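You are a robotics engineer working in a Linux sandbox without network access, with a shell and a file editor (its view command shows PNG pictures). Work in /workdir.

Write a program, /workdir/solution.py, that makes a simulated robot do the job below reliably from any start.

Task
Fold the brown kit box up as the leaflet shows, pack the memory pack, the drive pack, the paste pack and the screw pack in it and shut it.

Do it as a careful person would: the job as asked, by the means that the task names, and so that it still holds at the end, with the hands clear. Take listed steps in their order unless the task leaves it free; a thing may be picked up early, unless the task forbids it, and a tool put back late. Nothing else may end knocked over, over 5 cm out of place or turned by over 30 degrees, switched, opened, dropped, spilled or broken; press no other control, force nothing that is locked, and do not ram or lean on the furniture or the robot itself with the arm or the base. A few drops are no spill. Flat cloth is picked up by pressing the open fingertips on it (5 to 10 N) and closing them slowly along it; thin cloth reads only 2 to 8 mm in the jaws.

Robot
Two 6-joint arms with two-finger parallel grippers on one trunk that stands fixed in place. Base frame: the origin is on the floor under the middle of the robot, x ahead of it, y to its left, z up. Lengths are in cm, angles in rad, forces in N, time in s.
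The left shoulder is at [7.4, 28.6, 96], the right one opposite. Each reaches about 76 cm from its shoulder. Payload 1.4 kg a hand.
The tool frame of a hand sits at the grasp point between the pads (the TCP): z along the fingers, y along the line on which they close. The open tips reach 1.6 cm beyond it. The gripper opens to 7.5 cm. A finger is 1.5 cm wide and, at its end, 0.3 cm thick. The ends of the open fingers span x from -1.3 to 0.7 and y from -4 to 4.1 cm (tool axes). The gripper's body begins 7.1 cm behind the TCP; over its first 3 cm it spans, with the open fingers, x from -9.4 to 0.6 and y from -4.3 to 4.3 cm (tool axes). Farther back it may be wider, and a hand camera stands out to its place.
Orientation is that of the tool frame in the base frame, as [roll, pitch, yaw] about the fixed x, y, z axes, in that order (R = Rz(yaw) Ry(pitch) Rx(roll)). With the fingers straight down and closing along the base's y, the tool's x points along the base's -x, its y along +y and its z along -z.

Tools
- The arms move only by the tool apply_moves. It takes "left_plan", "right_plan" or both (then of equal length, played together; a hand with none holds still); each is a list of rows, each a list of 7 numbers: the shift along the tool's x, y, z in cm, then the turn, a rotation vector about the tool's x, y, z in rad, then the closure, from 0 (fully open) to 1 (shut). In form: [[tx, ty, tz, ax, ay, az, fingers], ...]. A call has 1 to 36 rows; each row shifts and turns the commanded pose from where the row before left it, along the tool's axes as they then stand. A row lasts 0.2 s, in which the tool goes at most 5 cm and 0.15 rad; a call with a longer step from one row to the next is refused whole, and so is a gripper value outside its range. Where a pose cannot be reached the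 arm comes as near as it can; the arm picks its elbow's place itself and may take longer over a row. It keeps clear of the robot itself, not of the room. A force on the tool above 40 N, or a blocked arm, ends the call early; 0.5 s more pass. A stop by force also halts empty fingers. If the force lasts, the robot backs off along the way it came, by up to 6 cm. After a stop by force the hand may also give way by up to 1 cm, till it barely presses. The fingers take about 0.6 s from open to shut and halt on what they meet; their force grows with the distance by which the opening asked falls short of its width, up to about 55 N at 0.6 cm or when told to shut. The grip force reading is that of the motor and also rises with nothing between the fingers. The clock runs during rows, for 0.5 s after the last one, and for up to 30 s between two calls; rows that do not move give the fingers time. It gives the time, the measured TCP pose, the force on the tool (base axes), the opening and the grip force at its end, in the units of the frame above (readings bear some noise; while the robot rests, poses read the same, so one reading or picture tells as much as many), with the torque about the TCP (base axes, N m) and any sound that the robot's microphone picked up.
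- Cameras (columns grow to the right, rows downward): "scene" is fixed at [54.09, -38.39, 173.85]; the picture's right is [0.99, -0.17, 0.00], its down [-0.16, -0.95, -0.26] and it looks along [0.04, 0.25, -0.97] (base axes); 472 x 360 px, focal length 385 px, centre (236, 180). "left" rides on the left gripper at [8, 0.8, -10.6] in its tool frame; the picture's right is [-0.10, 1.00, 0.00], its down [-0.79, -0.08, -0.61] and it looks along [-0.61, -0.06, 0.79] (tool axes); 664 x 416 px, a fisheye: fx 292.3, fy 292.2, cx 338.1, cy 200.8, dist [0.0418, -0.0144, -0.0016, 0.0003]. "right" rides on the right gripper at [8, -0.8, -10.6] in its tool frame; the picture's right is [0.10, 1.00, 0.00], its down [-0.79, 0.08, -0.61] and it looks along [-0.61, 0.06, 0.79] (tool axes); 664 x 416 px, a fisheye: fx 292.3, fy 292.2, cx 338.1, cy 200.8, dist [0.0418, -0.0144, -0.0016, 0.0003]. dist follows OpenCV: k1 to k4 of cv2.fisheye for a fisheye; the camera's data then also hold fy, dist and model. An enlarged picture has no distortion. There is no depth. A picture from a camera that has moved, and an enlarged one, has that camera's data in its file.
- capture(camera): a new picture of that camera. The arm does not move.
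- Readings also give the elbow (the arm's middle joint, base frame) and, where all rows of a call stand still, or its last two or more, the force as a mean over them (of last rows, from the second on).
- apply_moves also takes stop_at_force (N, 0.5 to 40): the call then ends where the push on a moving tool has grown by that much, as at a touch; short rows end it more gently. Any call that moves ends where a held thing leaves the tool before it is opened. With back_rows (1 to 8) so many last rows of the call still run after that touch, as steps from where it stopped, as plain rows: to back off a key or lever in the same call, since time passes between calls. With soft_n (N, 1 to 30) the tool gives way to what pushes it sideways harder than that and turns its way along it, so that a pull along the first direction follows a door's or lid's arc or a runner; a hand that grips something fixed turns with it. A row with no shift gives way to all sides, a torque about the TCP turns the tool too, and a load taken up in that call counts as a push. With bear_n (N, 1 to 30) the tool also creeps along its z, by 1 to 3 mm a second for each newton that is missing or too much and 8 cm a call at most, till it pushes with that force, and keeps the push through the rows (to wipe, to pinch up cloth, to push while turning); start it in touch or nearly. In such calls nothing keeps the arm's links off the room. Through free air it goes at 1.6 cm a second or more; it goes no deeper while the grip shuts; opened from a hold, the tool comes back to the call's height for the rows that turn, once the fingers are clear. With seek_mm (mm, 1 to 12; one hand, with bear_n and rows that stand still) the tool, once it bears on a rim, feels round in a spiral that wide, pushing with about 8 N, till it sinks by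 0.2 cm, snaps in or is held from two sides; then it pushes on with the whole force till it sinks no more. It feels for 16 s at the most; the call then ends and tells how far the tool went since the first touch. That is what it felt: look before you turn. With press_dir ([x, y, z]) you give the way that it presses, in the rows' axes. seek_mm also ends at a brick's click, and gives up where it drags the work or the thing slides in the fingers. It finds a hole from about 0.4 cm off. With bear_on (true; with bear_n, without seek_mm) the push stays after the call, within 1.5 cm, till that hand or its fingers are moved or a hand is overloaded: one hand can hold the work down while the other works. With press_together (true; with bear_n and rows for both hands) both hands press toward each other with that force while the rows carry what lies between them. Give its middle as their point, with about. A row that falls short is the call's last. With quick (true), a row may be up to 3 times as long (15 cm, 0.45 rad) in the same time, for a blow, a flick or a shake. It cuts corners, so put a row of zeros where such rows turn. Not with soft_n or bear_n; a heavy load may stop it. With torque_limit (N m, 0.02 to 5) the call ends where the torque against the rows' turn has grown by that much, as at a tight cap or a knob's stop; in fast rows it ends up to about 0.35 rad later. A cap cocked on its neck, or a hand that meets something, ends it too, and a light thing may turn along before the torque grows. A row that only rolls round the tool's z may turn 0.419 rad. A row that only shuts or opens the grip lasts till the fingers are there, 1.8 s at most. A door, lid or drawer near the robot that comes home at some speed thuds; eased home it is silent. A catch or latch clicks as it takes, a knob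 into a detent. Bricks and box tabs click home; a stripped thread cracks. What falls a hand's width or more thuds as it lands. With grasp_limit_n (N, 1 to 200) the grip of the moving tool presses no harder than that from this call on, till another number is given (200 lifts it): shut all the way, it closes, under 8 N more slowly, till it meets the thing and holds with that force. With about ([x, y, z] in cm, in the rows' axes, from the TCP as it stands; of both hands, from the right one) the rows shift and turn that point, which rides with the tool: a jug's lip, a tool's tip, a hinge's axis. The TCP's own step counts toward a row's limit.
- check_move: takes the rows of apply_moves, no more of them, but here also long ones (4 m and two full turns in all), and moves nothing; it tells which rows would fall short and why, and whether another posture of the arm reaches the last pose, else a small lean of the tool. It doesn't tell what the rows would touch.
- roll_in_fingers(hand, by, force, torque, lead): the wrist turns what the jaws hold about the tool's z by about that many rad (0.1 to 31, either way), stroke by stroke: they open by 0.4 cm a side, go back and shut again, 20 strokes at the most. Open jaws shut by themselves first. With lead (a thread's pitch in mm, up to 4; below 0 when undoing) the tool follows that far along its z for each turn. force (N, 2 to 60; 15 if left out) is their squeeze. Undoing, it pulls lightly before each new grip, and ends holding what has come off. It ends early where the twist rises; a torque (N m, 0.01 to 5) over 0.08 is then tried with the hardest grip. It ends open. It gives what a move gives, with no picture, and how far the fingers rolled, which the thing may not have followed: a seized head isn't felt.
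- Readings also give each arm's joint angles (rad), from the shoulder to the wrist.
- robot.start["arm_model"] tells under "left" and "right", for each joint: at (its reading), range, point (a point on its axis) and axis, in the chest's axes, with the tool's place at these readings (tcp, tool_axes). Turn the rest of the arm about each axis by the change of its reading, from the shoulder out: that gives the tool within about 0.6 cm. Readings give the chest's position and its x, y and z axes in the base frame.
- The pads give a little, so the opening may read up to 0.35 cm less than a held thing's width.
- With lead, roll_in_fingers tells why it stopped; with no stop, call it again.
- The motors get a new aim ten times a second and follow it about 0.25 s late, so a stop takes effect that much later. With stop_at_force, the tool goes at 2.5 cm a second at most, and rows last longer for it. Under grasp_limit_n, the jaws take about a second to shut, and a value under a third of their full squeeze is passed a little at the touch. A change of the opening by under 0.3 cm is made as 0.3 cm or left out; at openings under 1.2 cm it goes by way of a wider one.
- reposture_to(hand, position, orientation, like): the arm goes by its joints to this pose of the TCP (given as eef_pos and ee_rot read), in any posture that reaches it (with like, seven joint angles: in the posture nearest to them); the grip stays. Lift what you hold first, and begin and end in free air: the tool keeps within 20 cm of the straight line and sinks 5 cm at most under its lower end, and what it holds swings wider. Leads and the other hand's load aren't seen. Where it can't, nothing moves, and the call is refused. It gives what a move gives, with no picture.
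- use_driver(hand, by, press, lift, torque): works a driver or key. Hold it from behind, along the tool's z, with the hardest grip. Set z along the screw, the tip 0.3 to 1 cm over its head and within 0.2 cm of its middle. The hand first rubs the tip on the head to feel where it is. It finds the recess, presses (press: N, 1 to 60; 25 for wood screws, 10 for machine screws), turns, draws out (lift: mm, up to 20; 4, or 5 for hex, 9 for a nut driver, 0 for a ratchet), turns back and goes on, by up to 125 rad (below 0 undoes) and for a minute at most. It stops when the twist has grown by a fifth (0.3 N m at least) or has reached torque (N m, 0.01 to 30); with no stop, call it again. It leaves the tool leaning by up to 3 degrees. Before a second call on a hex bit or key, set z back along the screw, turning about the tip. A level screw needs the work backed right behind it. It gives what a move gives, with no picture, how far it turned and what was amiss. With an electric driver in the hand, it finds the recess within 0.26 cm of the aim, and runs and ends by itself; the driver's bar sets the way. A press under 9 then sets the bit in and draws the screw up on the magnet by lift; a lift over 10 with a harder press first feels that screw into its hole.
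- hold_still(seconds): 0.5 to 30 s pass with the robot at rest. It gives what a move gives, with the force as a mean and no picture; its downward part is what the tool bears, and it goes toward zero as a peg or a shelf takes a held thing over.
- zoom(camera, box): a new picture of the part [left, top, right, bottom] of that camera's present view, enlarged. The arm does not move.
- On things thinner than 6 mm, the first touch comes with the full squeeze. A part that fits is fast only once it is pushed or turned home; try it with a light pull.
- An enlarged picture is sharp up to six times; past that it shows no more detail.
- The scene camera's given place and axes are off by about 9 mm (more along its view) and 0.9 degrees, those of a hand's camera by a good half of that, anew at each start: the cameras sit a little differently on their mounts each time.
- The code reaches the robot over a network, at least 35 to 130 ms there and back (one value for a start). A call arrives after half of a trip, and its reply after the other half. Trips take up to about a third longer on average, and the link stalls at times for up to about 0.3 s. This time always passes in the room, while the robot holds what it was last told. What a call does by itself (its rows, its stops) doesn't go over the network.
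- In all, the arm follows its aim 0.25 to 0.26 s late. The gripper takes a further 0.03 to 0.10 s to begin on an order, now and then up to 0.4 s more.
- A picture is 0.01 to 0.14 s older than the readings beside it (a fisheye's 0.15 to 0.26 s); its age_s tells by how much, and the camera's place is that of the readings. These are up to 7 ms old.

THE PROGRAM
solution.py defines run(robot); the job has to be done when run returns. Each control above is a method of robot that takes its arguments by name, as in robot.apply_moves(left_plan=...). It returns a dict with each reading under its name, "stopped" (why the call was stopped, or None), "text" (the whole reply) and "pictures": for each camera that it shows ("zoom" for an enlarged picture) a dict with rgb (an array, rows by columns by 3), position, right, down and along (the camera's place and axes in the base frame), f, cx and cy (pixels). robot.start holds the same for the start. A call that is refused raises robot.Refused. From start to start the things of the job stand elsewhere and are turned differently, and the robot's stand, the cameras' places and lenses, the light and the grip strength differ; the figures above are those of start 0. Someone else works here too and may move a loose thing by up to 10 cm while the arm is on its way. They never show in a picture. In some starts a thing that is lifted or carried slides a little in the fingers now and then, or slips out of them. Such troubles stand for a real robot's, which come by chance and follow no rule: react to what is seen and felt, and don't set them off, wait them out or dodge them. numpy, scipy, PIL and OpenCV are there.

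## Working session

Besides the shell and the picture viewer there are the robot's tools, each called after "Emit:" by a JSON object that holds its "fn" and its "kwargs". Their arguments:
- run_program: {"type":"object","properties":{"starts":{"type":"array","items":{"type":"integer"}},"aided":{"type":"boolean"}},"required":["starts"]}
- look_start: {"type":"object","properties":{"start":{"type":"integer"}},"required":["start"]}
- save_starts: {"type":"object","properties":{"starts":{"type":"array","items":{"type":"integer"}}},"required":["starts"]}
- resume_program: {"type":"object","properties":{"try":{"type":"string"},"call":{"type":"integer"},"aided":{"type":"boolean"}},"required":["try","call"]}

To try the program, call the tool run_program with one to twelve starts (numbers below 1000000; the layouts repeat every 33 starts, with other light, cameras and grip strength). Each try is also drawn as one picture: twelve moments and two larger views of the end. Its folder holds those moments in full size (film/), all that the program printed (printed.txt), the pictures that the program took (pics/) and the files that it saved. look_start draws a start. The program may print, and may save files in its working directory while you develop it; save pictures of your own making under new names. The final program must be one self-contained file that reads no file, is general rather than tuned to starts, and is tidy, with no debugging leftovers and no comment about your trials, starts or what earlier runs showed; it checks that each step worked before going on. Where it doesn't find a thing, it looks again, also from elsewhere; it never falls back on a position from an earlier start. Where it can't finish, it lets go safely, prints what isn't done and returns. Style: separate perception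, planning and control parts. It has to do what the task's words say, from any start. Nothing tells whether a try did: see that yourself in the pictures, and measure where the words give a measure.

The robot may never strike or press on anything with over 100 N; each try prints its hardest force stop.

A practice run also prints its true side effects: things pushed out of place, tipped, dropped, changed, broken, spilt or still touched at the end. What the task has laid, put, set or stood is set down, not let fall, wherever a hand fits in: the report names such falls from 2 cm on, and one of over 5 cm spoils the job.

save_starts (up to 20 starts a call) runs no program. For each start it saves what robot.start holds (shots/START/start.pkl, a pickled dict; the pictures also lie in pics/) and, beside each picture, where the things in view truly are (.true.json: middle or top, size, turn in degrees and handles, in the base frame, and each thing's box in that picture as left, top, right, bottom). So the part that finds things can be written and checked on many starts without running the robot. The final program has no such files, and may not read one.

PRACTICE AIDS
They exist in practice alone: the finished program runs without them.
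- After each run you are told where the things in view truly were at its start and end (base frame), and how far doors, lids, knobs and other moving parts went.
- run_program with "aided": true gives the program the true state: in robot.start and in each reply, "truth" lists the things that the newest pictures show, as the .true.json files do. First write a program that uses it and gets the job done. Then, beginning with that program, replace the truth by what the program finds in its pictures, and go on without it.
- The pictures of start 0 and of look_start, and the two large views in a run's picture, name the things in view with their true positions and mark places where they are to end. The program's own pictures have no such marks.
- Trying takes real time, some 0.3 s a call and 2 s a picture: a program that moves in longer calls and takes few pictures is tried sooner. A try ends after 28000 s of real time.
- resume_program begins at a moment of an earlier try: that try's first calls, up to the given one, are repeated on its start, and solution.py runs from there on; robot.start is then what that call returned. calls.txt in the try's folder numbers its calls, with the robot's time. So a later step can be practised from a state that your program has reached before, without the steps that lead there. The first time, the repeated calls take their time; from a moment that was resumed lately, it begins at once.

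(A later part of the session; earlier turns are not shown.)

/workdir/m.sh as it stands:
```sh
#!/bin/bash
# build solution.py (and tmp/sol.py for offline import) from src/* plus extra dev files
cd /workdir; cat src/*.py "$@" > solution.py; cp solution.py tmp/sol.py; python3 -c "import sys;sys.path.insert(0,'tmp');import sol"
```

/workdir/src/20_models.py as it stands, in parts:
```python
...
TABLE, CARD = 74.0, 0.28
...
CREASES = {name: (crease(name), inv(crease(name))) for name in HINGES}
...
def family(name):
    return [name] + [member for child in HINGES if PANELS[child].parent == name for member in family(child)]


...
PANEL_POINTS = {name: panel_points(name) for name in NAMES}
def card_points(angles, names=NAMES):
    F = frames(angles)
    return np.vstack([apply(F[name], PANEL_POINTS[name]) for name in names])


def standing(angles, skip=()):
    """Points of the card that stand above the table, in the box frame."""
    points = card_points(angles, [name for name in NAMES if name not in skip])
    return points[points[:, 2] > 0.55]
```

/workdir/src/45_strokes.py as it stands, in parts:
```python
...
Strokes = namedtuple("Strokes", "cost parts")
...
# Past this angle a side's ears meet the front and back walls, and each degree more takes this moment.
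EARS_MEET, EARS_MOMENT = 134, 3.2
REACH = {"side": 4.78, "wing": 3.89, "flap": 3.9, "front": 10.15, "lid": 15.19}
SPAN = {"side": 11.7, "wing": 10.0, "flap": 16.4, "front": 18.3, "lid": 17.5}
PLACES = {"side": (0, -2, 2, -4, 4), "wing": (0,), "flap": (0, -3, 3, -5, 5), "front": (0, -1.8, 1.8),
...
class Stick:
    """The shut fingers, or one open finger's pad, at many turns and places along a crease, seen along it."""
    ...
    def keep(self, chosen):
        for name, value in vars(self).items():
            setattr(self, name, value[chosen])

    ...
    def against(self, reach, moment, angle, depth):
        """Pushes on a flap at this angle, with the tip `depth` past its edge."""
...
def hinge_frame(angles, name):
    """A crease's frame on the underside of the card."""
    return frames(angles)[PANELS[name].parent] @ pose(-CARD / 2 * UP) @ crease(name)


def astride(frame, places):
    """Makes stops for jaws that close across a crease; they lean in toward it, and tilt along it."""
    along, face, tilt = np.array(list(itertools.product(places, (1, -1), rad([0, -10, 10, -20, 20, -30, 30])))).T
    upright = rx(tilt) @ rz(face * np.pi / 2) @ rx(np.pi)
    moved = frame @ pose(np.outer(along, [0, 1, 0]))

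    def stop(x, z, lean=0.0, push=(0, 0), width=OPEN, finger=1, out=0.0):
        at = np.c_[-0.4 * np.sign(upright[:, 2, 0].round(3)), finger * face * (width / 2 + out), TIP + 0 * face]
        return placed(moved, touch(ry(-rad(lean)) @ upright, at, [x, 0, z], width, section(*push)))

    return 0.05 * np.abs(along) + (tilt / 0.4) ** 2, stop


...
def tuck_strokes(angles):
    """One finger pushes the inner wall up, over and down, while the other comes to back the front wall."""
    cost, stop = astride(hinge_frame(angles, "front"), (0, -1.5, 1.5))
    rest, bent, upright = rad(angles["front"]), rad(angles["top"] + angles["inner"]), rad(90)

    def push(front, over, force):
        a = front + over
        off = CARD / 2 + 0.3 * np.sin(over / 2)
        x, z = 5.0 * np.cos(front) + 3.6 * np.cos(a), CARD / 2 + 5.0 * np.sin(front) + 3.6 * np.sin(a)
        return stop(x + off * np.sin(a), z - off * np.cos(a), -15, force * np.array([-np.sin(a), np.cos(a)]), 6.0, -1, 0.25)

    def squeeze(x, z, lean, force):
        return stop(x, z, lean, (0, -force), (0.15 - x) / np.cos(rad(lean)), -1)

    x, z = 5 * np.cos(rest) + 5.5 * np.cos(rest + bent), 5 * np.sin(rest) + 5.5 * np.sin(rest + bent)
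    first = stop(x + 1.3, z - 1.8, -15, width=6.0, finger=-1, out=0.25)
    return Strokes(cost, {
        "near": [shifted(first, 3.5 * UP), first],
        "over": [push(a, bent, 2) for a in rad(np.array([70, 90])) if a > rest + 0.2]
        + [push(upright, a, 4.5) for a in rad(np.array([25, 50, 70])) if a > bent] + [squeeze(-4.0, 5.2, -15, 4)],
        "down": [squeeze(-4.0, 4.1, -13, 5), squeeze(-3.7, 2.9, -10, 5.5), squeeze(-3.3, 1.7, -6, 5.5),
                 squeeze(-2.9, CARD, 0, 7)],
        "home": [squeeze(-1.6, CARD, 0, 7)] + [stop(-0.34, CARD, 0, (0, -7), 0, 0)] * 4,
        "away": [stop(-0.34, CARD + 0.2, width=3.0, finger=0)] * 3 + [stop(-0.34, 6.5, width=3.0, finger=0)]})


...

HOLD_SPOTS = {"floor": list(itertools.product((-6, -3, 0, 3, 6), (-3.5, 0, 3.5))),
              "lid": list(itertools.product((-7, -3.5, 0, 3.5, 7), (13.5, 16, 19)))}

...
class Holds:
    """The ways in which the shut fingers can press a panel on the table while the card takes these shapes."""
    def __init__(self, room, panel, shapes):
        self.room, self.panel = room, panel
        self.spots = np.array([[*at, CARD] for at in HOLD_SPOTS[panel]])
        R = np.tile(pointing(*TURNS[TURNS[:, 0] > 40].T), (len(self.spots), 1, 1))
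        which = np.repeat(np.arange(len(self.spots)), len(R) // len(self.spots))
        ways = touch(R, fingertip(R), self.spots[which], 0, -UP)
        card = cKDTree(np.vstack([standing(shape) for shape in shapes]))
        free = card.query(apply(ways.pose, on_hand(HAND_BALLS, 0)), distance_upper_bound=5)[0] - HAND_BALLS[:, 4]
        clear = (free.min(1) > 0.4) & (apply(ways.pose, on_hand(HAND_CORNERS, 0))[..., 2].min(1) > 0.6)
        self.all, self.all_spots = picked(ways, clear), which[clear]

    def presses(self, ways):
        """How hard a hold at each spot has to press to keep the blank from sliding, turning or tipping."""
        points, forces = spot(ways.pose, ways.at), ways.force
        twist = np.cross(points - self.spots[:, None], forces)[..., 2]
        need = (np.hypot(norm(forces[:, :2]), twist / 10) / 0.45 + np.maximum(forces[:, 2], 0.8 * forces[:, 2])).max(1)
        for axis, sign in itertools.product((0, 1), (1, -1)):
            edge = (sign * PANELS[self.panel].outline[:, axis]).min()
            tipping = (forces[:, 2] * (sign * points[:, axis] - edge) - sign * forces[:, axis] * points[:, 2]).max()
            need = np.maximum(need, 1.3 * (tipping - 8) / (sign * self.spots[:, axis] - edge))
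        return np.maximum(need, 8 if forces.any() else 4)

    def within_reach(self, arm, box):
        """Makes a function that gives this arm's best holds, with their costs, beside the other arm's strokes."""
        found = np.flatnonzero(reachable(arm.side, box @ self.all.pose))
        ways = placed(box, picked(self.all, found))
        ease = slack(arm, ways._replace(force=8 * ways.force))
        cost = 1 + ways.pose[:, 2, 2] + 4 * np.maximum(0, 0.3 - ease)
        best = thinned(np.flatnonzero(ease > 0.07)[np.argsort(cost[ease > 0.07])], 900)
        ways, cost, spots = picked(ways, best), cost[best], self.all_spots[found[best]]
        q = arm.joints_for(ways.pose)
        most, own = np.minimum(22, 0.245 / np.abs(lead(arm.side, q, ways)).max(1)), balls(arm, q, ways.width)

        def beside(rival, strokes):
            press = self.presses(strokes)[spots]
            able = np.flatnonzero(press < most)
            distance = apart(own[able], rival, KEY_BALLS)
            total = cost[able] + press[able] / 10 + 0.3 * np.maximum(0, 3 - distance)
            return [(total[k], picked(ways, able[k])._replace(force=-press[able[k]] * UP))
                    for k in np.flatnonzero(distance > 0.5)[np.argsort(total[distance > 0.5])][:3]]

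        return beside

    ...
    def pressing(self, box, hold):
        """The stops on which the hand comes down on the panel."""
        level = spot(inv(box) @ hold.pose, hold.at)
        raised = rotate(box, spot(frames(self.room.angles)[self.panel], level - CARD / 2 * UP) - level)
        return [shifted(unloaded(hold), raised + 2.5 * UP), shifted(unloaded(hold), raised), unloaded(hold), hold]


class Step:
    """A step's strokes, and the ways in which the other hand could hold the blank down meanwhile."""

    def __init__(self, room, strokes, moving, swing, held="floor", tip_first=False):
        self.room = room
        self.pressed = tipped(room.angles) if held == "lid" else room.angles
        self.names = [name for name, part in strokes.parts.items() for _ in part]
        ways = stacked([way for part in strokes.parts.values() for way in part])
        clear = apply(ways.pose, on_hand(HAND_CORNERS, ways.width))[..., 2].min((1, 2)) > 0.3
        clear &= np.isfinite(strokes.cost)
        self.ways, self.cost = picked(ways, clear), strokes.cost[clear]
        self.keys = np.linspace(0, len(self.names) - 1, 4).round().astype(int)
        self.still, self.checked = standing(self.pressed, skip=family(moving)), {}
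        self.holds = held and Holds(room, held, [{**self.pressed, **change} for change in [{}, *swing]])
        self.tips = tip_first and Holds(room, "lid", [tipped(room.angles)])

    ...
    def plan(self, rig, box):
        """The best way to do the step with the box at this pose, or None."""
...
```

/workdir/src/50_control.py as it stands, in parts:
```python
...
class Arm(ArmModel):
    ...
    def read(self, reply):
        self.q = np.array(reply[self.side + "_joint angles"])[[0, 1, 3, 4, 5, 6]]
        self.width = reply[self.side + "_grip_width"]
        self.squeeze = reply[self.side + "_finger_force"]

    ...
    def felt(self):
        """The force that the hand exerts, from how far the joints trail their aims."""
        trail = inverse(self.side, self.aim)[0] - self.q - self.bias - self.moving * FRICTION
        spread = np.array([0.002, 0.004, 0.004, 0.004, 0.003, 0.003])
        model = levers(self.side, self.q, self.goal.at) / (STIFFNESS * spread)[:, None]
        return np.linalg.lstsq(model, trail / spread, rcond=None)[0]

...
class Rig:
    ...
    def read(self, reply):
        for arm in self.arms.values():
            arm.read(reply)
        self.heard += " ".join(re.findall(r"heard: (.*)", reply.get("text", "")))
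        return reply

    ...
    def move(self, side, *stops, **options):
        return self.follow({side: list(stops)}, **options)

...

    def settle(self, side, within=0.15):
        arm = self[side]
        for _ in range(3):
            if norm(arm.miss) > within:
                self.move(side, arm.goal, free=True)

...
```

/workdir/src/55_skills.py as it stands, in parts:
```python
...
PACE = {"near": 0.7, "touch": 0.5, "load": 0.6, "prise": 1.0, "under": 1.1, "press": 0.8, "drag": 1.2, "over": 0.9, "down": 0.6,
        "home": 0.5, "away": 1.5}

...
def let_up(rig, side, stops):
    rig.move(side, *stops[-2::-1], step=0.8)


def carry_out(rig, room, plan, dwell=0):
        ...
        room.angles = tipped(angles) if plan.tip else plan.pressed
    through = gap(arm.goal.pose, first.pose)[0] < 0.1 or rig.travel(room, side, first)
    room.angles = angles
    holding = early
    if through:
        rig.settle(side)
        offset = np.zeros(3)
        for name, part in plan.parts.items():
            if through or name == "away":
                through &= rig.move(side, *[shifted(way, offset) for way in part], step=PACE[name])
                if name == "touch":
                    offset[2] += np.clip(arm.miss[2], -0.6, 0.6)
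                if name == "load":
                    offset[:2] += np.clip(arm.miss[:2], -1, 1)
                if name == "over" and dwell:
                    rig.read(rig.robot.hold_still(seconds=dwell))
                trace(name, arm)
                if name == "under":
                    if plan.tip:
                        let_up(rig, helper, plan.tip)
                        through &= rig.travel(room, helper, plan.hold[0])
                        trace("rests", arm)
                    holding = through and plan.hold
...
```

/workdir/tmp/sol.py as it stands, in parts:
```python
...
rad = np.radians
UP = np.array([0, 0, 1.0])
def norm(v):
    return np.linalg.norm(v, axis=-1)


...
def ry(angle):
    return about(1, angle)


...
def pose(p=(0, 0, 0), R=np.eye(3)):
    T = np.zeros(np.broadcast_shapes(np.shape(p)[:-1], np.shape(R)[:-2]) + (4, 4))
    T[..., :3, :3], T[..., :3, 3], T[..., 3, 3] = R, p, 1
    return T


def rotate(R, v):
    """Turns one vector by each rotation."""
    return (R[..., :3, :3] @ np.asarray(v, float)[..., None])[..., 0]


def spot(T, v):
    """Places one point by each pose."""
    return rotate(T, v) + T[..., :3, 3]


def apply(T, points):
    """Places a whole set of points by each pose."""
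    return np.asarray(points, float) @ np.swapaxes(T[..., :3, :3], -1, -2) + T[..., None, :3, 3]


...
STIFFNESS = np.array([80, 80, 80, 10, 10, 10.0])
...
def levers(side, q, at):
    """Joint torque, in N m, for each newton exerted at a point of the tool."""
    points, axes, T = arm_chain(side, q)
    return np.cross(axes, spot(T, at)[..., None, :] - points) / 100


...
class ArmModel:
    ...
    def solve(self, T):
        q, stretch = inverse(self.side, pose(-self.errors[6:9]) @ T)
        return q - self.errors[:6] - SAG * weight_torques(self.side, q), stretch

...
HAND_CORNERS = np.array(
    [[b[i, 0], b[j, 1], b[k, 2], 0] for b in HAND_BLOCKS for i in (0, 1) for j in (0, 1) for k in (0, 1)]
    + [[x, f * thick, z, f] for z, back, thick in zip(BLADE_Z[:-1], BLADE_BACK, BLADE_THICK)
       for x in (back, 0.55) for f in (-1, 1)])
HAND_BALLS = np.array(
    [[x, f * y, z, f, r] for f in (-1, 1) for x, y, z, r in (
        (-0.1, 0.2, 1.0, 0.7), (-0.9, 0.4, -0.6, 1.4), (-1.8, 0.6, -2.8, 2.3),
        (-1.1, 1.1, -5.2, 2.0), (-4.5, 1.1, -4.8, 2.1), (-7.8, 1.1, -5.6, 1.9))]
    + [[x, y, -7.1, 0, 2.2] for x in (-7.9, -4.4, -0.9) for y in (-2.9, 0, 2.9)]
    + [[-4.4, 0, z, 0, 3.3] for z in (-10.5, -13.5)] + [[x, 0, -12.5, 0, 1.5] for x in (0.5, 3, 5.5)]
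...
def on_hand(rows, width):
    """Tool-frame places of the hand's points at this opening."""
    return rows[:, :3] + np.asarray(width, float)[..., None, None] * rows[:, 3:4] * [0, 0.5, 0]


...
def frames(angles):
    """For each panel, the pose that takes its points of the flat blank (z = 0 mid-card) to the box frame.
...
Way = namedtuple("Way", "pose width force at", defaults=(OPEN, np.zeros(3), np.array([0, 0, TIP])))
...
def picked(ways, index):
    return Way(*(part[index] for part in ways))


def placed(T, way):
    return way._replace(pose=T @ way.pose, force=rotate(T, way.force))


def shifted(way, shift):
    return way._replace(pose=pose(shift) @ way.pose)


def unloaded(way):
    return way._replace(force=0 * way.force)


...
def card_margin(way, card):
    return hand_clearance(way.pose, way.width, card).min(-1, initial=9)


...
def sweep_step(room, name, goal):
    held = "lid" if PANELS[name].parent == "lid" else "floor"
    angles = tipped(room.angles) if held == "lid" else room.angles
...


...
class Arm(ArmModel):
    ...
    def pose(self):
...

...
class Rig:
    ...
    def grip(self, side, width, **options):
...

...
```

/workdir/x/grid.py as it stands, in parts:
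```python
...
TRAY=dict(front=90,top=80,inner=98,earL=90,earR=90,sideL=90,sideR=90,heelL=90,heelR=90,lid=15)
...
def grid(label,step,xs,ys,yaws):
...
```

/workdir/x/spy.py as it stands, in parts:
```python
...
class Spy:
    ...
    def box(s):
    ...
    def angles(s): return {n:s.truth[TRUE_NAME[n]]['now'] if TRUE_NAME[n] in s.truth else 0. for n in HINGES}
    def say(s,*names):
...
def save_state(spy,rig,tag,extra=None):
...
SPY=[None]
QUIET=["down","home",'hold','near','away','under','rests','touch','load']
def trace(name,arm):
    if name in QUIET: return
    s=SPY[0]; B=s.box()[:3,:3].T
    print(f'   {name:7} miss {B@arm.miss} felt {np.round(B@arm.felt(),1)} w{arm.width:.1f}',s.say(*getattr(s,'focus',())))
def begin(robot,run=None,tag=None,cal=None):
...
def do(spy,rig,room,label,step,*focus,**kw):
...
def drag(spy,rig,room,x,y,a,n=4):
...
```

View /workdir/tmp/s.png

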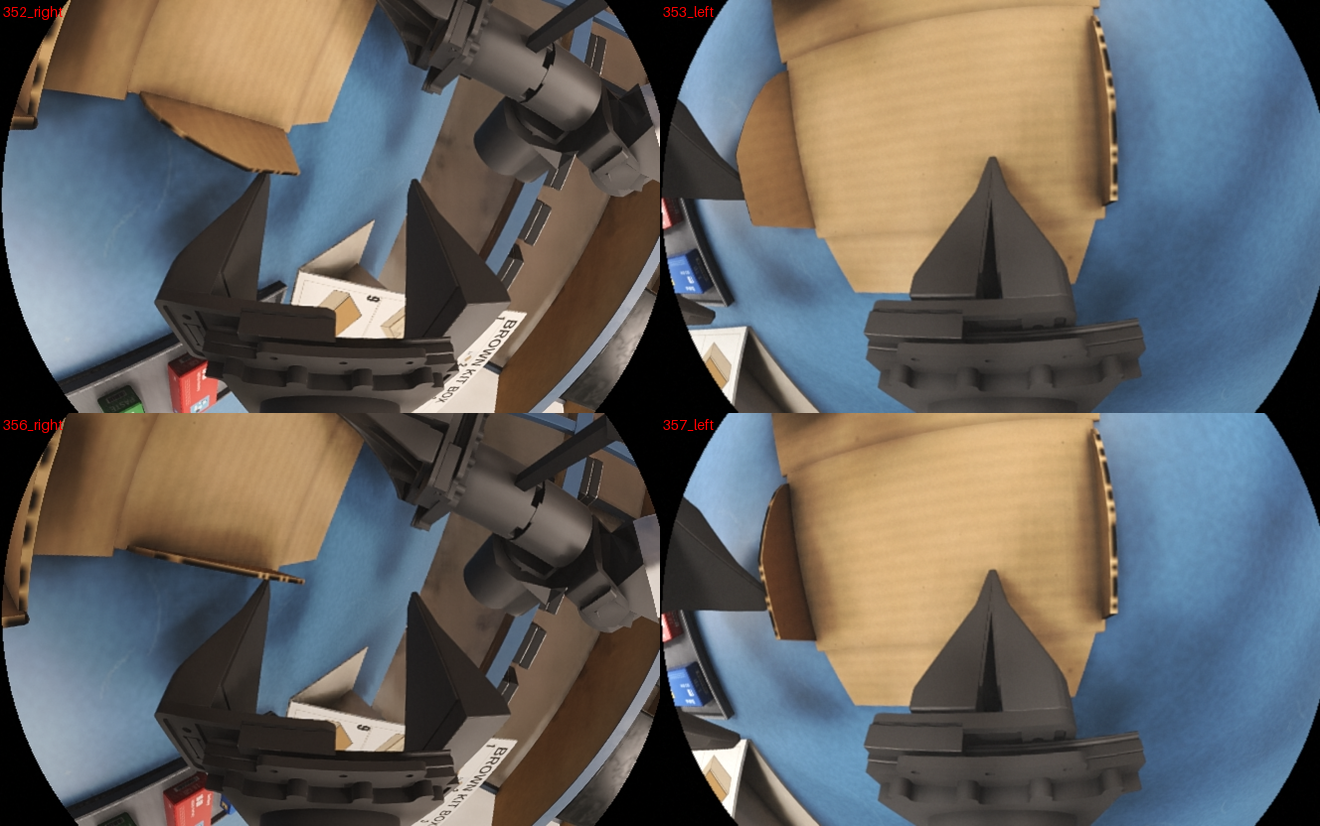

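```bash
cd /workdir; python3 - <<'EOF'
s=open('src/50_control.py').read()
s=s.replace('''    def settle(self''','''    def push_through(self, side, stops, most=6.0, **options):
        """Follows the stops one by one, adding up to `most` newtons where the fingertip strays from them."""
        arm, extra = self[side], np.zeros(3)
        for stop in stops:
            for _ in range(3):
                if not self.move(side, stop._replace(force=stop.force + extra), **options):
                    return False
                lever = levers(side, arm.q, stop.at)
                give = 100 * lever.T @ (lever / STIFFNESS[:, None]) + 0.12 * np.eye(3)
                extra = extra - 0.9 * np.linalg.solve(give, arm.miss)
                spent = norm(extra) > most
                extra *= min(1, most / norm(extra))
                if norm(arm.miss) < 0.5 or spent:
                    break
            trace("~", arm)
        return True

    def settle(self''')
open('src/50_control.py','w').write(s)
s=open('src/55_skills.py').read()
s=s.replace('''                through &= rig.move(side, *[shifted(way, offset) for way in part], step=PACE[name])
''','''                if name == "over":
                    through = rig.push_through(side, part, step=PACE[name])
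                else:
                    through &= rig.move(side, *[shifted(way, offset) for way in part], step=PACE[name])
''')
open('src/55_skills.py','w').write(s)
s=open('x/spy.py').read()
s=s.replace('''print(f'   {name:7} miss {B@arm.miss} felt {np.round(B@arm.felt(),1)} w{arm.width:.1f}',s.say(*getattr(s,'focus',())))''','''f=lambda v:','.join('%.1f'%x for x in v)
    print(f' {name} m {f(B@arm.miss)} f {f(B@arm.felt())}',s.say(*getattr(s,'focus',())))''').replace("s=SPY[0]; B=s.box()[:3,:3].T\n    f=","s=SPY[0]; B=s.box()[:3,:3].T\n    f=")
open('x/spy.py','w').write(s)
EOF
cat > x/t1.py <<'EOF'
def run(robot):
    spy,rig,room=begin(robot,'053_start9','wingL'); QUIET[:]=['near','hold']
    do(spy,rig,room,'wingR',sweep_step(room,'wingR',172),'wingR',dwell=8)
    save_state(spy,rig,'wingR')
    drag(spy,rig,room,33,4,-25)
    save_state(spy,rig,'placed')
    do(spy,rig,room,'flap',sweep_step(room,'flap',176),'flap',dwell=10)
    print(spy.say())
    save_state(spy,rig,'flap')
EOF
./m.sh x/spy.py x/t1.py
```

```text
(no output)
```

Emit:
{"fn": "resume_program", "kwargs": {"try": "053_start9", "call": 280, "aided": true}}

```text
start 9: the program ran to its end; ended at 736 s after 70 calls; force stops 0; side effects: none; picture: runs/055_start9/film.png
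truly, at the start (base frame, cm): brown kit box middle [45.8, 12.2, 74.1], turned -29.0 degrees; memory pack middle [63.8, -6.5, 75.2], turned -46.0 degrees; brown kit box inside top [45.9, 12.3, 74.3], turned -29.0 degrees; drive pack middle [68.8, -1.6, 75.2], turned -46.0 degrees; paste pack middle [58.7, -11.3, 75.3], turned -46.0 degrees; screw pack middle [53.8, -15.9, 75.3], turned -46.0 degrees; brown kit box left front ear middle [31.5, 10.2, 74.1], turned to -0.0 degrees (shut 90.0, open 0.0); brown kit box left side middle [35.8, 17.8, 74.1], turned to 0.0 degrees (shut 90.0, open 0.0); brown kit box front wall middle [41.7, 4.7, 74.1], turned to -0.0 degrees (shut 90.0, open 0.0); brown kit box wall top middle [40.3, 2.3, 74.1], turned to -0.0 degrees (shut 90.0, open 0.0); brown kit box inner wall middle [39.0, -0.1, 74.1], turned to -0.0 degrees (shut 90.0, open 0.0); brown kit box left back ear middle [39.9, 25.2, 74.1], turned to 0.0 degrees (shut 90.0, open 0.0); brown kit box back wall middle [50.0, 19.7, 74.1], turned to -0.0 degrees (shut 90.0, open 0.0); brown kit box right front ear middle [51.7, -1.1, 74.1], turned to -0.0 degrees (shut 90.0, open 0.0); brown kit box left lid wing middle [45.0, 32.0, 74.1], turned to 0.0 degrees (shut 90.0, open 0.0); brown kit box right side middle [55.9, 6.5, 74.1], turned to 0.0 degrees (shut 90.0, open 0.0)
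truly, at the end (base frame, cm): brown kit box middle [31.4, -0.8, 74.2], turned -23.0 degrees; memory pack middle [63.8, -6.5, 75.2], turned -46.0 degrees; brown kit box inside top [31.5, -0.6, 74.3], turned -23.0 degrees; drive pack middle [68.8, -1.6, 75.2], turned -46.0 degrees; paste pack middle [58.7, -11.3, 75.3], turned -46.0 degrees; screw pack middle [53.8, -15.9, 75.3], turned -46.0 degrees; brown kit box lid flap middle [40.4, 20.6, 78.4], turned to 36.1 degrees (shut 90.0, open 0.0); brown kit box lid middle [37.8, 14.4, 75.5], turned to 14.8 degrees (shut 90.0, open 0.0); brown kit box right lid wing middle [45.7, 10.9, 77.3], turned to 94.1 degrees (shut 90.0, open 0.0); brown kit box left lid wing middle [30.1, 17.5, 77.2], turned to 101.7 degrees (shut 90.0, open 0.0); brown kit box back wall middle [34.8, 7.1, 74.2], turned to -1.3 degrees (shut 90.0, open 0.0); brown kit box right back ear middle [39.7, 2.0, 76.7], turned to 90.5 degrees (shut 90.0, open 0.0); brown kit box left back ear middle [27.7, 7.0, 76.6], turned to 91.0 degrees (shut 90.0, open 0.0); brown kit box right side middle [39.9, -4.3, 76.6], turned to 88.8 degrees (shut 90.0, open 0.0); brown kit box left side middle [23.0, 2.8, 76.6], turned to 89.5 degrees (shut 90.0, open 0.0); brown kit box inner wall middle [29.3, -5.8, 76.7], turned to 98.5 degrees (shut 90.0, open 0.0)
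truly, parts that move: brown kit box left front ear turns from 90 (shut) to 0 (open) degrees: -0 at the start, -0 to -0 on the way, -0 at the end; brown kit box left side turns from 90 (shut) to 0 (open) degrees: 0 at the start, 0 to 89.5 on the way, 89.5 at the end; brown kit box front wall turns from 90 (shut) to 0 (open) degrees: -0 at the start, -0 to 89.5 on the way, 89.5 at the end; brown kit box wall top turns from 90 (shut) to 0 (open) degrees: -0 at the start, -0 to 80.6 on the way, 80.6 at the end; brown kit box inner wall turns from 90 (shut) to 0 (open) degrees: -0 at the start, -0 to 98.5 on the way, 98.5 at the end; brown kit box left back ear turns from 90 (shut) to 0 (open) degrees: 0 at the start, 0 to 91.7 on the way, 91 at the end; brown kit box back wall turns from 90 (shut) to 0 (open) degrees: -0 at the start, -1.4 to -0 on the way, -1.3 at the end; brown kit box right front ear turns from 90 (shut) to 0 (open) degrees: -0 at the start, -0 to -0 on the way, -0 at the end
der m -0.0,0.0,-0.2 f 0.1,-0.0,0.2 [30.6,7.0,-53] 
 ~ m 0.2,-0.0,-0.4 f -1.1,-1.1,4.1 [30.7,7.2,-53 TILT13] wingR=10
 ~ m 0.3,-0.0,-0.3 f -2.3,-1.0,4.0 [30.7,7.2,-53 TILT13] wingR=24
 ~ m 0.2,-0.0,0.0 f -3.2,-0.5,3.0 [30.7,7.2,-53 TILT13] wingR=43
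 ~ m -0.5,-0.0,0.4 f -3.0,0.3,1.2 [30.7,7.2,-53 TILT13] wingR=70
 ~ m -0.2,0.0,0.1 f -3.4,0.9,-0.4 [30.7,7.2,-53 TILT13] wingR=72
 ~ m -0.1,0.0,-0.0 f -3.1,-0.3,-0.4 [30.7,7.2,-53 TILT13] wingR=83
 ~ m 0.1,-0.1,-0.3 f -3.1,-0.4,-1.1 [30.7,7.2,-53 TILT13] wingR=94
 ~ m 0.3,-0.0,-0.2 f -3.1,-0.3,-1.4 [30.7,7.2,-53 TILT13] wingR=104
 ~ m -0.4,-0.1,-0.3 f -3.3,-1.6,-0.0 [30.7,7.2,-53 TILT13] wingR=133
 ~ m -0.3,-0.3,0.1 f -3.1,0.1,-1.5 [30.7,7.2,-53 TILT13] wingR=139
 ~ m -0.3,-0.2,0.1 f -1.9,0.2,-1.9 [30.7,7.2,-53 TILT13] wingR=152
 ~ m 0.3,0.1,0.1 f -1.6,0.8,-2.3 [30.7,7.2,-53 TILT13] wingR=166
 over m 0.3,0.2,0.0 f -1.5,0.5,-2.0 [30.7,7.2,-53 TILT13] wingR=168
 away m 0.0,0.2,0.0 f 0.3,-0.8,0.4 [30.7,7.2,-53 TILT13] wingR=100
 -> True [30.5,7.0,-53 TILT3] wingR=100
# wingR call 308
drag True {'left': [9.0, 0.0]} True 0.0s (33, 4, -25) -> [32.7,3.7,-26] lid=16 sideL=90 sideR=89
# placed call 316
flap left cost 3.1 z [ 0.41 -0.71 -0.57] ('hold', array([ 0., 16.]), np.float64(-16.0))
 under m -0.1,-0.1,-0.2 f -0.2,0.1,0.3 [32.7,3.7,-26] 
  !! 701.6 ['stopped in row 11 (right hand): the arm was blocked (hand on something outside); the commanded pose is now the measured one']
 ~ m 0.0,-0.1,0.7 f 1.4,-2.9,0.9 [32.7,3.8,-26 TILT8] flap=14
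 ~ m 0.2,0.3,-0.2 f 0.4,-3.7,0.7 [32.6,3.8,-26 TILT8] flap=12
 ~ m 0.2,0.5,-0.1 f -0.2,-7.5,1.6 [32.6,3.8,-26 TILT7] flap=23
 ~ m -0.3,-1.0,0.2 f 0.3,-3.2,1.8 [32.8,2.9,-24 TILT8] flap=55
 ~ m -0.2,-0.3,-0.2 f 0.2,-3.7,0.6 [32.6,2.8,-25 TILT8] flap=51
 ~ m -0.1,0.2,-0.5 f -0.4,-4.8,1.8 [32.5,2.7,-25 TILT8] flap=48
 ~ m -0.1,0.3,-0.5 f 0.6,-6.3,2.7 [32.3,2.7,-26 TILT8] flap=70
 ~ m 0.0,0.2,-0.3 f 0.6,-5.6,1.8 [31.9,2.1,-26 TILT8] flap=73
 ~ m 0.0,0.0,-0.4 f 0.1,-4.0,1.8 [31.4,1.2,-26 TILT9] flap=66
 ~ m -0.1,0.2,-0.4 f 0.1,-3.7,0.8 [31.0,0.6,-26 TILT9] flap=50
 ~ m -0.1,-0.1,-0.2 f 0.5,-1.5,0.6 [30.8,0.2,-27 TILT9] flap=46
 ~ m 0.1,0.2,-0.2 f 0.3,-0.1,0.2 [30.9,-0.3,-25 TILT9] flap=42
 over m 0.2,0.2,-0.1 f 0.3,-0.2,0.2 [30.9,-0.3,-25 TILT9] flap=42
 away m 0.0,0.7,-1.0 f -0.4,-0.9,2.6 [31.4,0.1,-24 TILT7] flap=57
 -> True [31.4,-0.8,-23] flap=36
[31.4,-0.8,-23] front=90 top=81 inner=98 lid=15 flap=36 sideL=90 earL=90 heelL=91 wingL=102 sideR=89 earR=90 heelR=90 wingR=94
# flap call 350
```

```bash
cd /workdir; sed -i 's/np.minimum(22, 0.245 \/ np.abs/np.minimum(22, 0.2 \/ np.abs/' src/45_strokes.py; ./m.sh x/spy.py x/t1.py; cat > x/g1.py <<'EOF'
from grid import *
room.angles.update(TRAY,wingL=100,wingR=100)
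grid('flap',sweep_step(room,'flap',176),(26,33,40),(-5,1,7,13),(20,0,-20,-40,-60))
grid('flap80',sweep_step(room,'flap',80),(26,33,40),(-5,1,7,13),(20,0,-20,-40,-60,-80))
room.angles.update(flap=40)
grid('flap2',sweep_step(room,'flap',176),(26,33,40),(-5,1,7,13),(20,0,-20,-40,-60,-80))
EOF
export OPENBLAS_NUM_THREADS=1; timeout 550 python3 x/g1.py
```

```text
flap   y= (-5, 1, 7, 13)  blocks x= (26, 33, 40)
   20   -    -    -    -  |   -  l3.8 l3.9   -  | l3.1 l3.0 l3.0 l3.9
    0 l2.7 l2.7 l3.0 l4.0 | l2.7 l3.0 l3.4 l3.6 | l2.8 l3.0 l3.5   - 
  -20 l2.7 l2.7 l2.9 l3.5 | l2.7 l2.8 l3.2   -  | l3.1 l3.3 l4.2   - 
  -40 l2.9 l3.2 l3.7 l4.4 | l3.5 l3.5 l4.4   -  | l4.0 l4.4   -    - 
  -60 l3.7 l3.7 l3.7 l4.6 | l4.3 l4.6   -    -  |   -    -    -    - 
flap80   y= (-5, 1, 7, 13)  blocks x= (26, 33, 40)
   20   -    -    -    -  | l3.3 l3.1 l3.1 l3.6 | l2.7 l2.6 l2.8 l3.2
    0 l2.7 l2.7 l3.0 l3.6 | l2.6 l2.6 l3.0 l3.6 | l2.6 l2.7 l3.2   - 
  -20 l2.6 l2.6 l2.8 l3.3 | l2.6 l2.7 l3.0   -  | l2.8 l3.0 l4.0   - 
  -40 l2.8 l2.9 l2.9 l3.7 | l3.2 l3.1 l3.4   -  | l3.3 l3.7   -    - 
  -60 l3.3 l3.3 l3.5 l4.4 | l4.1 l4.4   -    -  |   -    -    -    - 
  -80   -    -    -    -  |   -    -    -    -  |   -    -    -    - 
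flap2   y= (-5, 1, 7, 13)  blocks x= (26, 33, 40)
   20   -    -    -    -  | l2.4 l2.4 l2.4 l2.5 | l2.0 l2.0 l2.1 l2.4
    0 l2.6 l2.2 l2.6 l2.7 | l2.2 l2.4 l2.2 l2.6 | l2.0 l1.9 l2.2 l4.4
  -20 l2.0 l2.0 l2.0 l2.1 | l2.0 l2.1 l2.0 l2.5 | l2.2 l2.3 l2.3   - 
  -40 l2.1 l2.0 l2.0 l2.3 | l2.0 l2.2 l2.4 l2.7 | l2.2 l2.5 l2.8   - 
  -60 l2.6 l2.0 l2.0 l2.5 | l2.2 l2.2 l2.9 l2.7 | l2.9 l3.0 l3.5   - 
  -80 l2.4 l2.3 l2.4 l2.3 | l3.0 l2.7 l2.7 l3.3 |   -    -    -    - 
```

```bash
cd /workdir; python3 - <<'EOF'
s=open('src/45_strokes.py').read()
s=s.replace('''def astride(frame, places):''','''def astride(frame, places, tilts=(0, -10, 10, -20, 20, -30, 30)):''')
s=s.replace('''(1, -1), rad([0, -10, 10, -20, 20, -30, 30])))).T''','''(1, -1), rad(tilts)))).T''')
s=s.replace('''        "home": [squeeze(-1.6, CARD, 0, 7)] + [stop(-0.34, CARD, 0, (0, -7), 0, 0)] * 4,
        "away": [stop(-0.34, CARD + 0.2, width=3.0, finger=0)] * 3 + [stop(-0.34, 6.5, width=3.0, finger=0)]})
''','''        "home": [squeeze(-1.6, CARD, 0, 7)] + [stop(-WALL_MIDDLE, CARD, 0, (0, -7), width, 0)
                                               for width in ([0] * 4 + [1.15] * 10) * 2],
        "away": [stop(-WALL_MIDDLE, z, width=3.0, finger=0) for z in (0.5, 0.5, 0.5, 6.5)]})


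def seat_strokes(angles):
    """The fingertips press on the top of the front wall till its tabs click."""
    cost, stop = astride(hinge_frame(angles, "front"), (0, -2, 2))

    def top(z, force=0):
        return stop(-0.5, z, 0, (0, -force), 0.35, 0)

    return Strokes(cost, {"near": [top(6.8), top(5.5)], "home": [top(5.15, 5), top(5.15, 13), top(5.15, 13)],
                          "away": [top(5.15), top(6.8)]})


def wall_grips(angles, walls, tilts, height=2.8):
    """Costs and stops of grips from above on standing walls, given with the places along each."""
    costs, grips = [], []
    for name, places in walls.items():
        cost, stop = astride(hinge_frame(angles, name), places, tilts)
        x = -WALL_MIDDLE if name == "front" else 4.2 * np.cos(rad(angles[name]))
        costs.append(cost)
        grips.append(stop(x, height, angles[name] - 90, width=2.6, finger=0))
    grips = Way(*(np.concatenate(part) for part in zip(*grips)))
    clear = card_margin(grips, standing(angles)) > 0.3
    return np.concatenate(costs)[clear], picked(grips, clear)


def backing_out(way, by):
    return shifted(way, -by * way.pose[..., :3, 2])


def tilt_strokes(angles, goal):
    """The jaws take a side wall and roll the box toward its back, so that the table folds the back wall up."""
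    cost, grips = wall_grips(angles, dict.fromkeys(("sideL", "sideR"), (-2, 0, 2)), (-45, -35, -25, 25, 35, 45), 2.2)
    to, back = CREASES["back"]
    rolled = [placed(to @ pose(R=ry(rad(a))) @ back, grips._replace(width=0 * cost)) for a in np.linspace(0, goal, 7)]
    pressed = [way._replace(force=way.force - force * UP) for way, force in zip(rolled, (0, 0, 0, 1, 3, 5, 6))]
    clear = card_margin(grips, standing({**angles, "back": goal})) > 0.3
    return Strokes(np.where(clear, 1 + 0.1 * cost, np.inf), {
        "near": [backing_out(grips, 4.5), grips], "grip": rolled[:1], "roll": pressed, "drag": rolled[::-1],
        "open": [grips], "away": [backing_out(grips, 4.5)]})


def shut_strokes(angles):
    """The shut fingers get behind the lid, take the back wall upright with it and bring it down."""
    stick = Stick(hinge_frame({}, "lid"), (0, -3, 3, -5, 5))
    stick.keep((stick.width == 0) & (stick.ramp > -0.1))
    reach, back, lid = 11.29, angles["back"], angles["lid"]

    def stop(back, lid, moment, off=0.0):
        raised = 4.79 * np.array([0, np.cos(rad(back)) - 1, np.sin(rad(back))])
        outward = np.array([0, np.sin(rad(back + lid)), -np.cos(rad(back + lid))])
        return shifted(stick.against(reach, moment, back + lid, 0 * stick.ramp + 2.3), raised + off * outward)

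    return Strokes(stick.cost, {
        "near": [shifted(stop(back, lid, 0), [0, 2, 3.5]), shifted(stop(back, lid, 0), [0, 2, 0])],
        "over": [stop(b, l, 8) for b, l in zip(np.linspace(back, 90, 4), np.linspace(lid, lid + 15, 4))]
        + [stop(90, l, 16) for l in np.linspace(lid + 15, 64, 4)[1:]],
        "in": [stop(90, l, 18) for l in (70, 76, 83)], "home": [stop(90, 90, 30), stop(90, 90, 70)],
        "away": [stop(90, 90, 0), stop(90, 90, 0, 4)]})
''')
s=s.replace('''EARS_MEET, EARS_MOMENT = 134, 3.2
''','''EARS_MEET, EARS_MOMENT = 134, 3.2
WALL_MIDDLE = 0.34
''')
s=s.replace('''class Step:''','''class Pinches(Holds):
    """The ways in which the jaws can hold the box by a front corner, clear of the lid as it comes down."""

    def __init__(self, room, shapes):
        self.room = room
        grips = wall_grips(room.angles, {"front": (-7, -6, 6, 7)}, (-55, -45, -35, 35, 45, 55), 3.4)[1]
        shut = grips._replace(width=0 * grips.width + 0.9, force=grips.force - UP)
        lids = np.vstack([card_points(shape, family("lid")) for shape in shapes])
        self.all = picked(shut._replace(width=0 * shut.width), card_margin(shut, lids) > 0.4)
        self.all_spots = np.zeros(len(self.all.width), int)

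    def presses(self, ways):
        return np.array([3.0])

    def pressing(self, box, hold):
        loose = unloaded(hold)._replace(width=2.6)
        return [backing_out(loose, 5), loose, loose, unloaded(hold), hold, hold]


class Step:''')
s=s.replace('''        self.holds = held and Holds(room, held, [{**self.pressed, **change} for change in [{}, *swing]])
''','''        shapes = [{**self.pressed, **change} for change in [{}, *swing]]
        self.holds = Pinches(room, shapes) if held == "front" else held and Holds(room, held, shapes)
''')
s+='''

def seat_step(room):
    return Step(room, seat_strokes(room.angles), "front", [], None)


def tilt_step(room, goal):
    return Step(room, tilt_strokes(room.angles, goal), "floor", [], None)


def shut_step(room):
    return Step(room, shut_strokes(room.angles), "back", [{"back": 90, "lid": a} for a in (30, 45, 55, 64)], "front")
'''
open('src/45_strokes.py','w').write(s)
s=open('src/20_models.py').read()
s=s.replace("    return np.vstack([apply(F[name], PANEL_POINTS[name]) for name in names])","    return np.vstack([np.zeros((0, 3))] + [apply(F[name], PANEL_POINTS[name]) for name in names])")
open('src/20_models.py','w').write(s)
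s=open('src/55_skills.py').read()
s=s.replace('''                if name == "over":
                    through = rig''','''                if name == "in":
                    let_up(rig, helper, holding)
                    holding = None
                if name in ("grip", "open"):
                    rig.grip(side, part[0].width)
                elif name in ("over", "in"):
                    through = rig''')
s=s.replace('''if name == "over" and dwell:''','''if name in ("over", "roll", "home") and dwell and not (name == "over" and "home" in plan.parts):''')
s=s.replace('''"home": 0.5, "away": 1.5}''','''"home": 0.5, "away": 1.5, "roll": 1.0, "in": 0.6}''')
s=s.replace('''if through or name == "away":
                if name == "in"''','''if through or name in ("open", "away"):
                if name == "in"''')
open('src/55_skills.py','w').write(s)
EOF
./m.sh x/spy.py x/t1.py; cat > x/g1.py <<'EOF'
from grid import *
room.angles.update(TRAY,wingL=100,wingR=100,flap=100)
grid('tilt',tilt_step(room,80),(26,33,40),(-5,1,7,13),(20,0,-20,-40,-60,-80,-100))
room.angles.update(back=42)
s=shut_step(room); print(len(s.holds.all.width))
grid('shut',s,(26,33,40),(-5,1,7,13),(20,0,-20,-40,-60,-80,-100))
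EOF
export OPENBLAS_NUM_THREADS=1; timeout 550 python3 x/g1.py
```

```text
tilt   y= (-5, 1, 7, 13)  blocks x= (26, 33, 40)
   20   -    -    -    -  |   -    -    -    -  | r1.4   -    -    - 
    0   -    -    -    -  |   -    -    -    -  |   -    -    -    - 
  -20   -    -    -    -  |   -    -    -    -  |   -    -    -    - 
  -40   -    -    -  l2.0 |   -    -  l2.3 l1.6 |   -  l2.1 l1.4 l1.4
  -60   -    -    -    -  |   -    -    -    -  |   -    -    -    - 
  -80   -    -    -    -  |   -    -    -    -  |   -    -    -    - 
 -100   -    -    -    -  |   -    -    -    -  |   -    -    -    - 
0
shut   y= (-5, 1, 7, 13)  blocks x= (26, 33, 40)
   20   -    -    -    -  |   -    -    -    -  |   -    -    -    - 
    0   -    -    -    -  |   -    -    -    -  |   -    -    -    - 
  -20   -    -    -    -  |   -    -    -    -  |   -    -    -    - 
  -40   -    -    -    -  |   -    -    -    -  |   -    -    -    - 
  -60   -    -    -    -  |   -    -    -    -  |   -    -    -    - 
  -80   -    -    -    -  |   -    -    -    -  |   -    -    -    - 
 -100   -    -    -    -  |   -    -    -    -  |   -    -    -    - 
```

```bash
cd /workdir; python3 - <<'EOF'
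s=open('src/45_strokes.py').read()
s=s.replace('''(-2, 0, 2)), (-45, -35, -25, 25, 35, 45), 2.2)''','''(-2, 0, 2)), np.arange(-45, 46, 10), 2.2)''')
s=s.replace('''{"front": (-7, -6, 6, 7)}, (-55, -45, -35, 35, 45, 55), 3.4)''','''{"front": (-7, -6, -5, 5, 6, 7)}, np.arange(-55, 56, 10), 3.5)''')
s=s.replace('''for a in (30, 45, 55, 64)], "front")''','''for a in (25, 35, 45)], "front")''')
s=s.replace('''np.linspace(lid + 15, 64, 4)[1:]],
        "in": [stop(90, l, 18) for l in (70, 76, 83)]''','''np.linspace(lid + 15, 45, 3)[1:]],
        "in": [stop(90, l, 18) for l in (55, 63, 70, 76, 83)]''')
open('src/45_strokes.py','w').write(s)
EOF
./m.sh x/spy.py x/t1.py; sed -i 's/tilt_step(room,80)/tilt_step(room,65)/' x/g1.py
export OPENBLAS_NUM_THREADS=1; timeout 550 python3 x/g1.py
```

```text
tilt   y= (-5, 1, 7, 13)  blocks x= (26, 33, 40)
   20 r1.4 l1.5 l1.0 l1.0 |   -    -  l1.7 l1.0 | r1.2 r1.4 l1.0 l1.0
    0   -  l1.6 l1.0 l1.0 | r1.4 l1.0 l1.0 l1.0 | r1.4 l1.0 l1.0 l1.0
  -20   -  l1.3 l1.0 l1.0 |   -    -  l1.1 l1.0 | l1.0 l1.0 l1.0 l1.3
  -40   -  l1.0 l1.7 l1.1 |   -    -  l1.1 l1.2 | l1.7 l1.1 l1.1 l1.1
  -60   -    -    -    -  |   -    -    -  l1.4 | l1.4 l1.3 l1.3 l1.4
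  -80   -    -    -    -  |   -    -    -    -  |   -    -    -    - 
 -100   -    -    -    -  |   -    -    -    -  |   -    -    -    - 
0
shut   y= (-5, 1, 7, 13)  blocks x= (26, 33, 40)
   20   -    -    -    -  |   -    -    -    -  |   -    -    -    - 
    0   -    -    -    -  |   -    -    -    -  |   -    -    -    - 
  -20   -    -    -    -  |   -    -    -    -  |   -    -    -    - 
  -40   -    -    -    -  |   -    -    -    -  |   -    -    -    - 
  -60   -    -    -    -  |   -    -    -    -  |   -    -    -    - 
  -80   -    -    -    -  |   -    -    -    -  |   -    -    -    - 
 -100   -    -    -    -  |   -    -    -    -  |   -    -    -    - 
```

```bash
cd /workdir; cat > tmp/q.py <<'EOF'
import sys; sys.path.insert(0,'/workdir/x')
from grid import *
room.angles.update(TRAY,wingL=100,wingR=100,flap=100,back=42)
c,g=wall_grips(room.angles, {"front": (-7,7,6,-6)}, np.arange(-55, 56, 20), 3.5)
print(len(c))
for a in (25,35,45):
    lids=card_points({**room.angles,'back':90,'lid':a},family('lid'))
    print(a,card_margin(g._replace(width=0*g.width+.9),lids))
print(spot(g.pose,g.at)[:,0], g.pose[:,0,2], g.pose[:,2,0],sep='\n')
EOF
python3 tmp/q.py
```

```text
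29
25 [-0.39 -0.39 -0.18 -0.25 -0.39 -0.39  0.46 -0.22 -0.39 -0.39  0.12 -0.39 -0.39  0.86 -0.39 -0.39 -0.39  0.08  0.3  -0.39 -0.39 -0.39 -0.39 -0.39 -0.39 -0.3  -0.39 -0.39
  0.13]
35 [-1.   -0.73 -0.62 -1.16 -0.73 -0.68  0.19 -0.27 -0.73 -1.15 -0.95 -0.86 -1.07  0.48 -0.54 -0.9  -1.19 -1.07 -0.13 -0.74 -0.96 -1.05 -1.17 -0.83 -0.95 -1.2  -0.75 -0.73
 -0.2 ]
45 [-1.   -0.78 -0.89 -1.09 -0.75 -0.78 -0.4  -0.4  -0.78 -0.9  -1.09 -0.82 -1.09 -0.16 -0.78 -0.75 -0.93 -1.15 -0.62 -0.78 -0.8  -0.84 -1.17 -0.75 -0.97 -1.08 -0.75 -0.82
 -0.4 ]
[-7. -7. -7. -7. -7. -7. -7.  7.  7.  7.  7.  7.  7.  6.  6.  6.  6.  6.  6.  6.  6.  6. -6. -6. -6. -6. -6. -6. -6.]
[-0.57 -0.26  0.09 -0.26  0.09  0.42  0.71 -0.57 -0.26  0.09  0.42  0.42  0.71 -0.82 -0.57 -0.26  0.09  0.42 -0.26  0.09  0.42  0.71 -0.57 -0.26  0.09 -0.26  0.09  0.42
  0.71]
[-0.57 -0.26  0.09  0.26 -0.09 -0.42 -0.71 -0.57 -0.26  0.09  0.42 -0.42 -0.71 -0.82 -0.57 -0.26  0.09  0.42  0.26 -0.09 -0.42 -0.71 -0.57 -0.26  0.09  0.26 -0.09 -0.42
 -0.71]
```

```bash
cd /workdir; python3 - <<'EOF'
s=open('src/45_strokes.py').read()
s=s[:s.index('class Pinches')]+s[s.index('class Step:'):]
s=s.replace('''        shapes = [{**self.pressed, **change} for change in [{}, *swing]]
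        self.holds = Pinches(room, shapes) if held == "front" else held and Holds(room, held, shapes)
''','''        self.holds = held and Holds(room, held, [{**self.pressed, **change} for change in [{}, *swing]])
''')
s=s.replace('''HOLD_SPOTS = {"floor": list(itertools.product((-6, -3, 0, 3, 6), (-3.5, 0, 3.5))),
              "lid": list(itertools.product((-7, -3.5, 0, 3.5, 7), (13.5, 16, 19)))}''','''HOLD_SPOTS = {"floor": list(itertools.product((-6, -3, 0, 3, 6), (-3.5, 0, 3.5), [CARD])),
              "lid": list(itertools.product((-7, -3.5, 0, 3.5, 7), (13.5, 16, 19), [CARD])),
              "top": list(itertools.product((-7, -4, 0, 4, 7), [-5.85], [5.1]))}''')
s=s.replace('''        self.spots = np.array([[*at, CARD] for at in HOLD_SPOTS[panel]])''','''        self.spots = np.array(HOLD_SPOTS[panel])''')
s=s.replace('''        card = cKDTree(np.vstack([standing(shape) for shape in shapes]))
        free = card.query(apply(ways.pose, on_hand(HAND_BALLS, 0)), distance_upper_bound=5)[0] - HAND_BALLS[:, 4]
        clear = (free.min(1) > 0.4) & (apply(ways.pose, on_hand(HAND_CORNERS, 0))[..., 2].min(1) > 0.6)''','''        level, card = self.spots[0, 2], np.vstack([standing(shape) for shape in shapes])
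        card = cKDTree(card[card[:, 2] > level + 0.25])
        free = card.query(apply(ways.pose, on_hand(HAND_BALLS, 0)), distance_upper_bound=5)[0] - HAND_BALLS[:, 4]
        clear = (free.min(1) > 0.4) & (apply(ways.pose, on_hand(HAND_CORNERS, 0))[..., 2].min(1) > level + 0.3)''')
s=s.replace('''        points, forces = spot(ways.pose, ways.at), ways.force
''','''        if self.panel == "top":
            return np.full(len(self.spots), 7.0)
        points, forces = spot(ways.pose, ways.at), ways.force
''')
s=s.replace('''        raised = rotate(box, spot(frames(self.room.angles)[self.panel], level - CARD / 2 * UP) - level)''','''        moved = frames(self.room.angles)["lid" if self.panel == "lid" else "floor"]
        raised = rotate(box, spot(moved, level - CARD / 2 * UP) - level)''')
s=s.replace('''for a in (25, 35, 45)], "front")''','''for a in (25, 40, 55)], "top")''')
s=s.replace('''np.linspace(lid + 15, 45, 3)[1:]],
        "in": [stop(90, l, 18) for l in (55, 63, 70, 76, 83)]''','''np.linspace(lid + 15, 55, 3)[1:]],
        "in": [stop(90, l, 18) for l in (63, 70, 76, 83)]''')
open('src/45_strokes.py','w').write(s)
EOF
./m.sh x/spy.py x/t1.py; sed -i '/tilt_step/d' x/g1.py
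export OPENBLAS_NUM_THREADS=1; timeout 550 python3 x/g1.py
```

```text
468
shut   y= (-5, 1, 7, 13)  blocks x= (26, 33, 40)
   20 l1.1 l1.2 l1.2 l1.2 | l0.9 l0.9 l0.9 l0.9 | l0.8 l0.8 l0.8 l0.8
    0 l1.1 l1.0 l0.9 l0.9 | l1.0 l0.9 l0.9 l0.9 | l0.9 l0.8 l0.9 l1.0
  -20 l1.0 l1.0 l1.0 l0.9 | l0.9 l0.9 l0.9 l0.9 | l0.9 l0.9 l0.9 l0.9
  -40 l1.0 l1.1 l1.1 l1.0 | l0.9 l0.9 l0.9 l0.9 | l0.9 l0.9 l0.9 l0.9
  -60 l1.4 l1.2 l1.4 l1.9 | l1.0 l1.0 l0.9 l1.0 | l1.1 l1.0 l1.0 l1.0
  -80 l2.2 l2.2   -    -  | l1.4 l1.4 l1.8 l1.8 | l1.9 l1.9 l2.0   - 
 -100   -  r2.3 r2.1 r2.1 | r1.9 r1.3 r1.4 r1.6 | r2.0 r1.9 r2.0 r2.5
```

```bash
cd /workdir; cat > x/t1.py <<'EOF'
def run(robot):
    spy,rig,room=begin(robot,'055_start9','flap'); QUIET[:]=['near','hold','~']
    drag(spy,rig,room,32,5,-20)
    do(spy,rig,room,'flap',sweep_step(room,'flap',176),'flap',dwell=10)
    save_state(spy,rig,'flap')
    drag(spy,rig,room,34,9,-20); QUIET[:]=['near','hold']
    do(spy,rig,room,'tilt',tilt_step(room,65),'back','lid',dwell=6)
    print(spy.say())
    save_state(spy,rig,'tilt')
EOF
./m.sh x/spy.py x/t1.py
```

```text
(no output)
```

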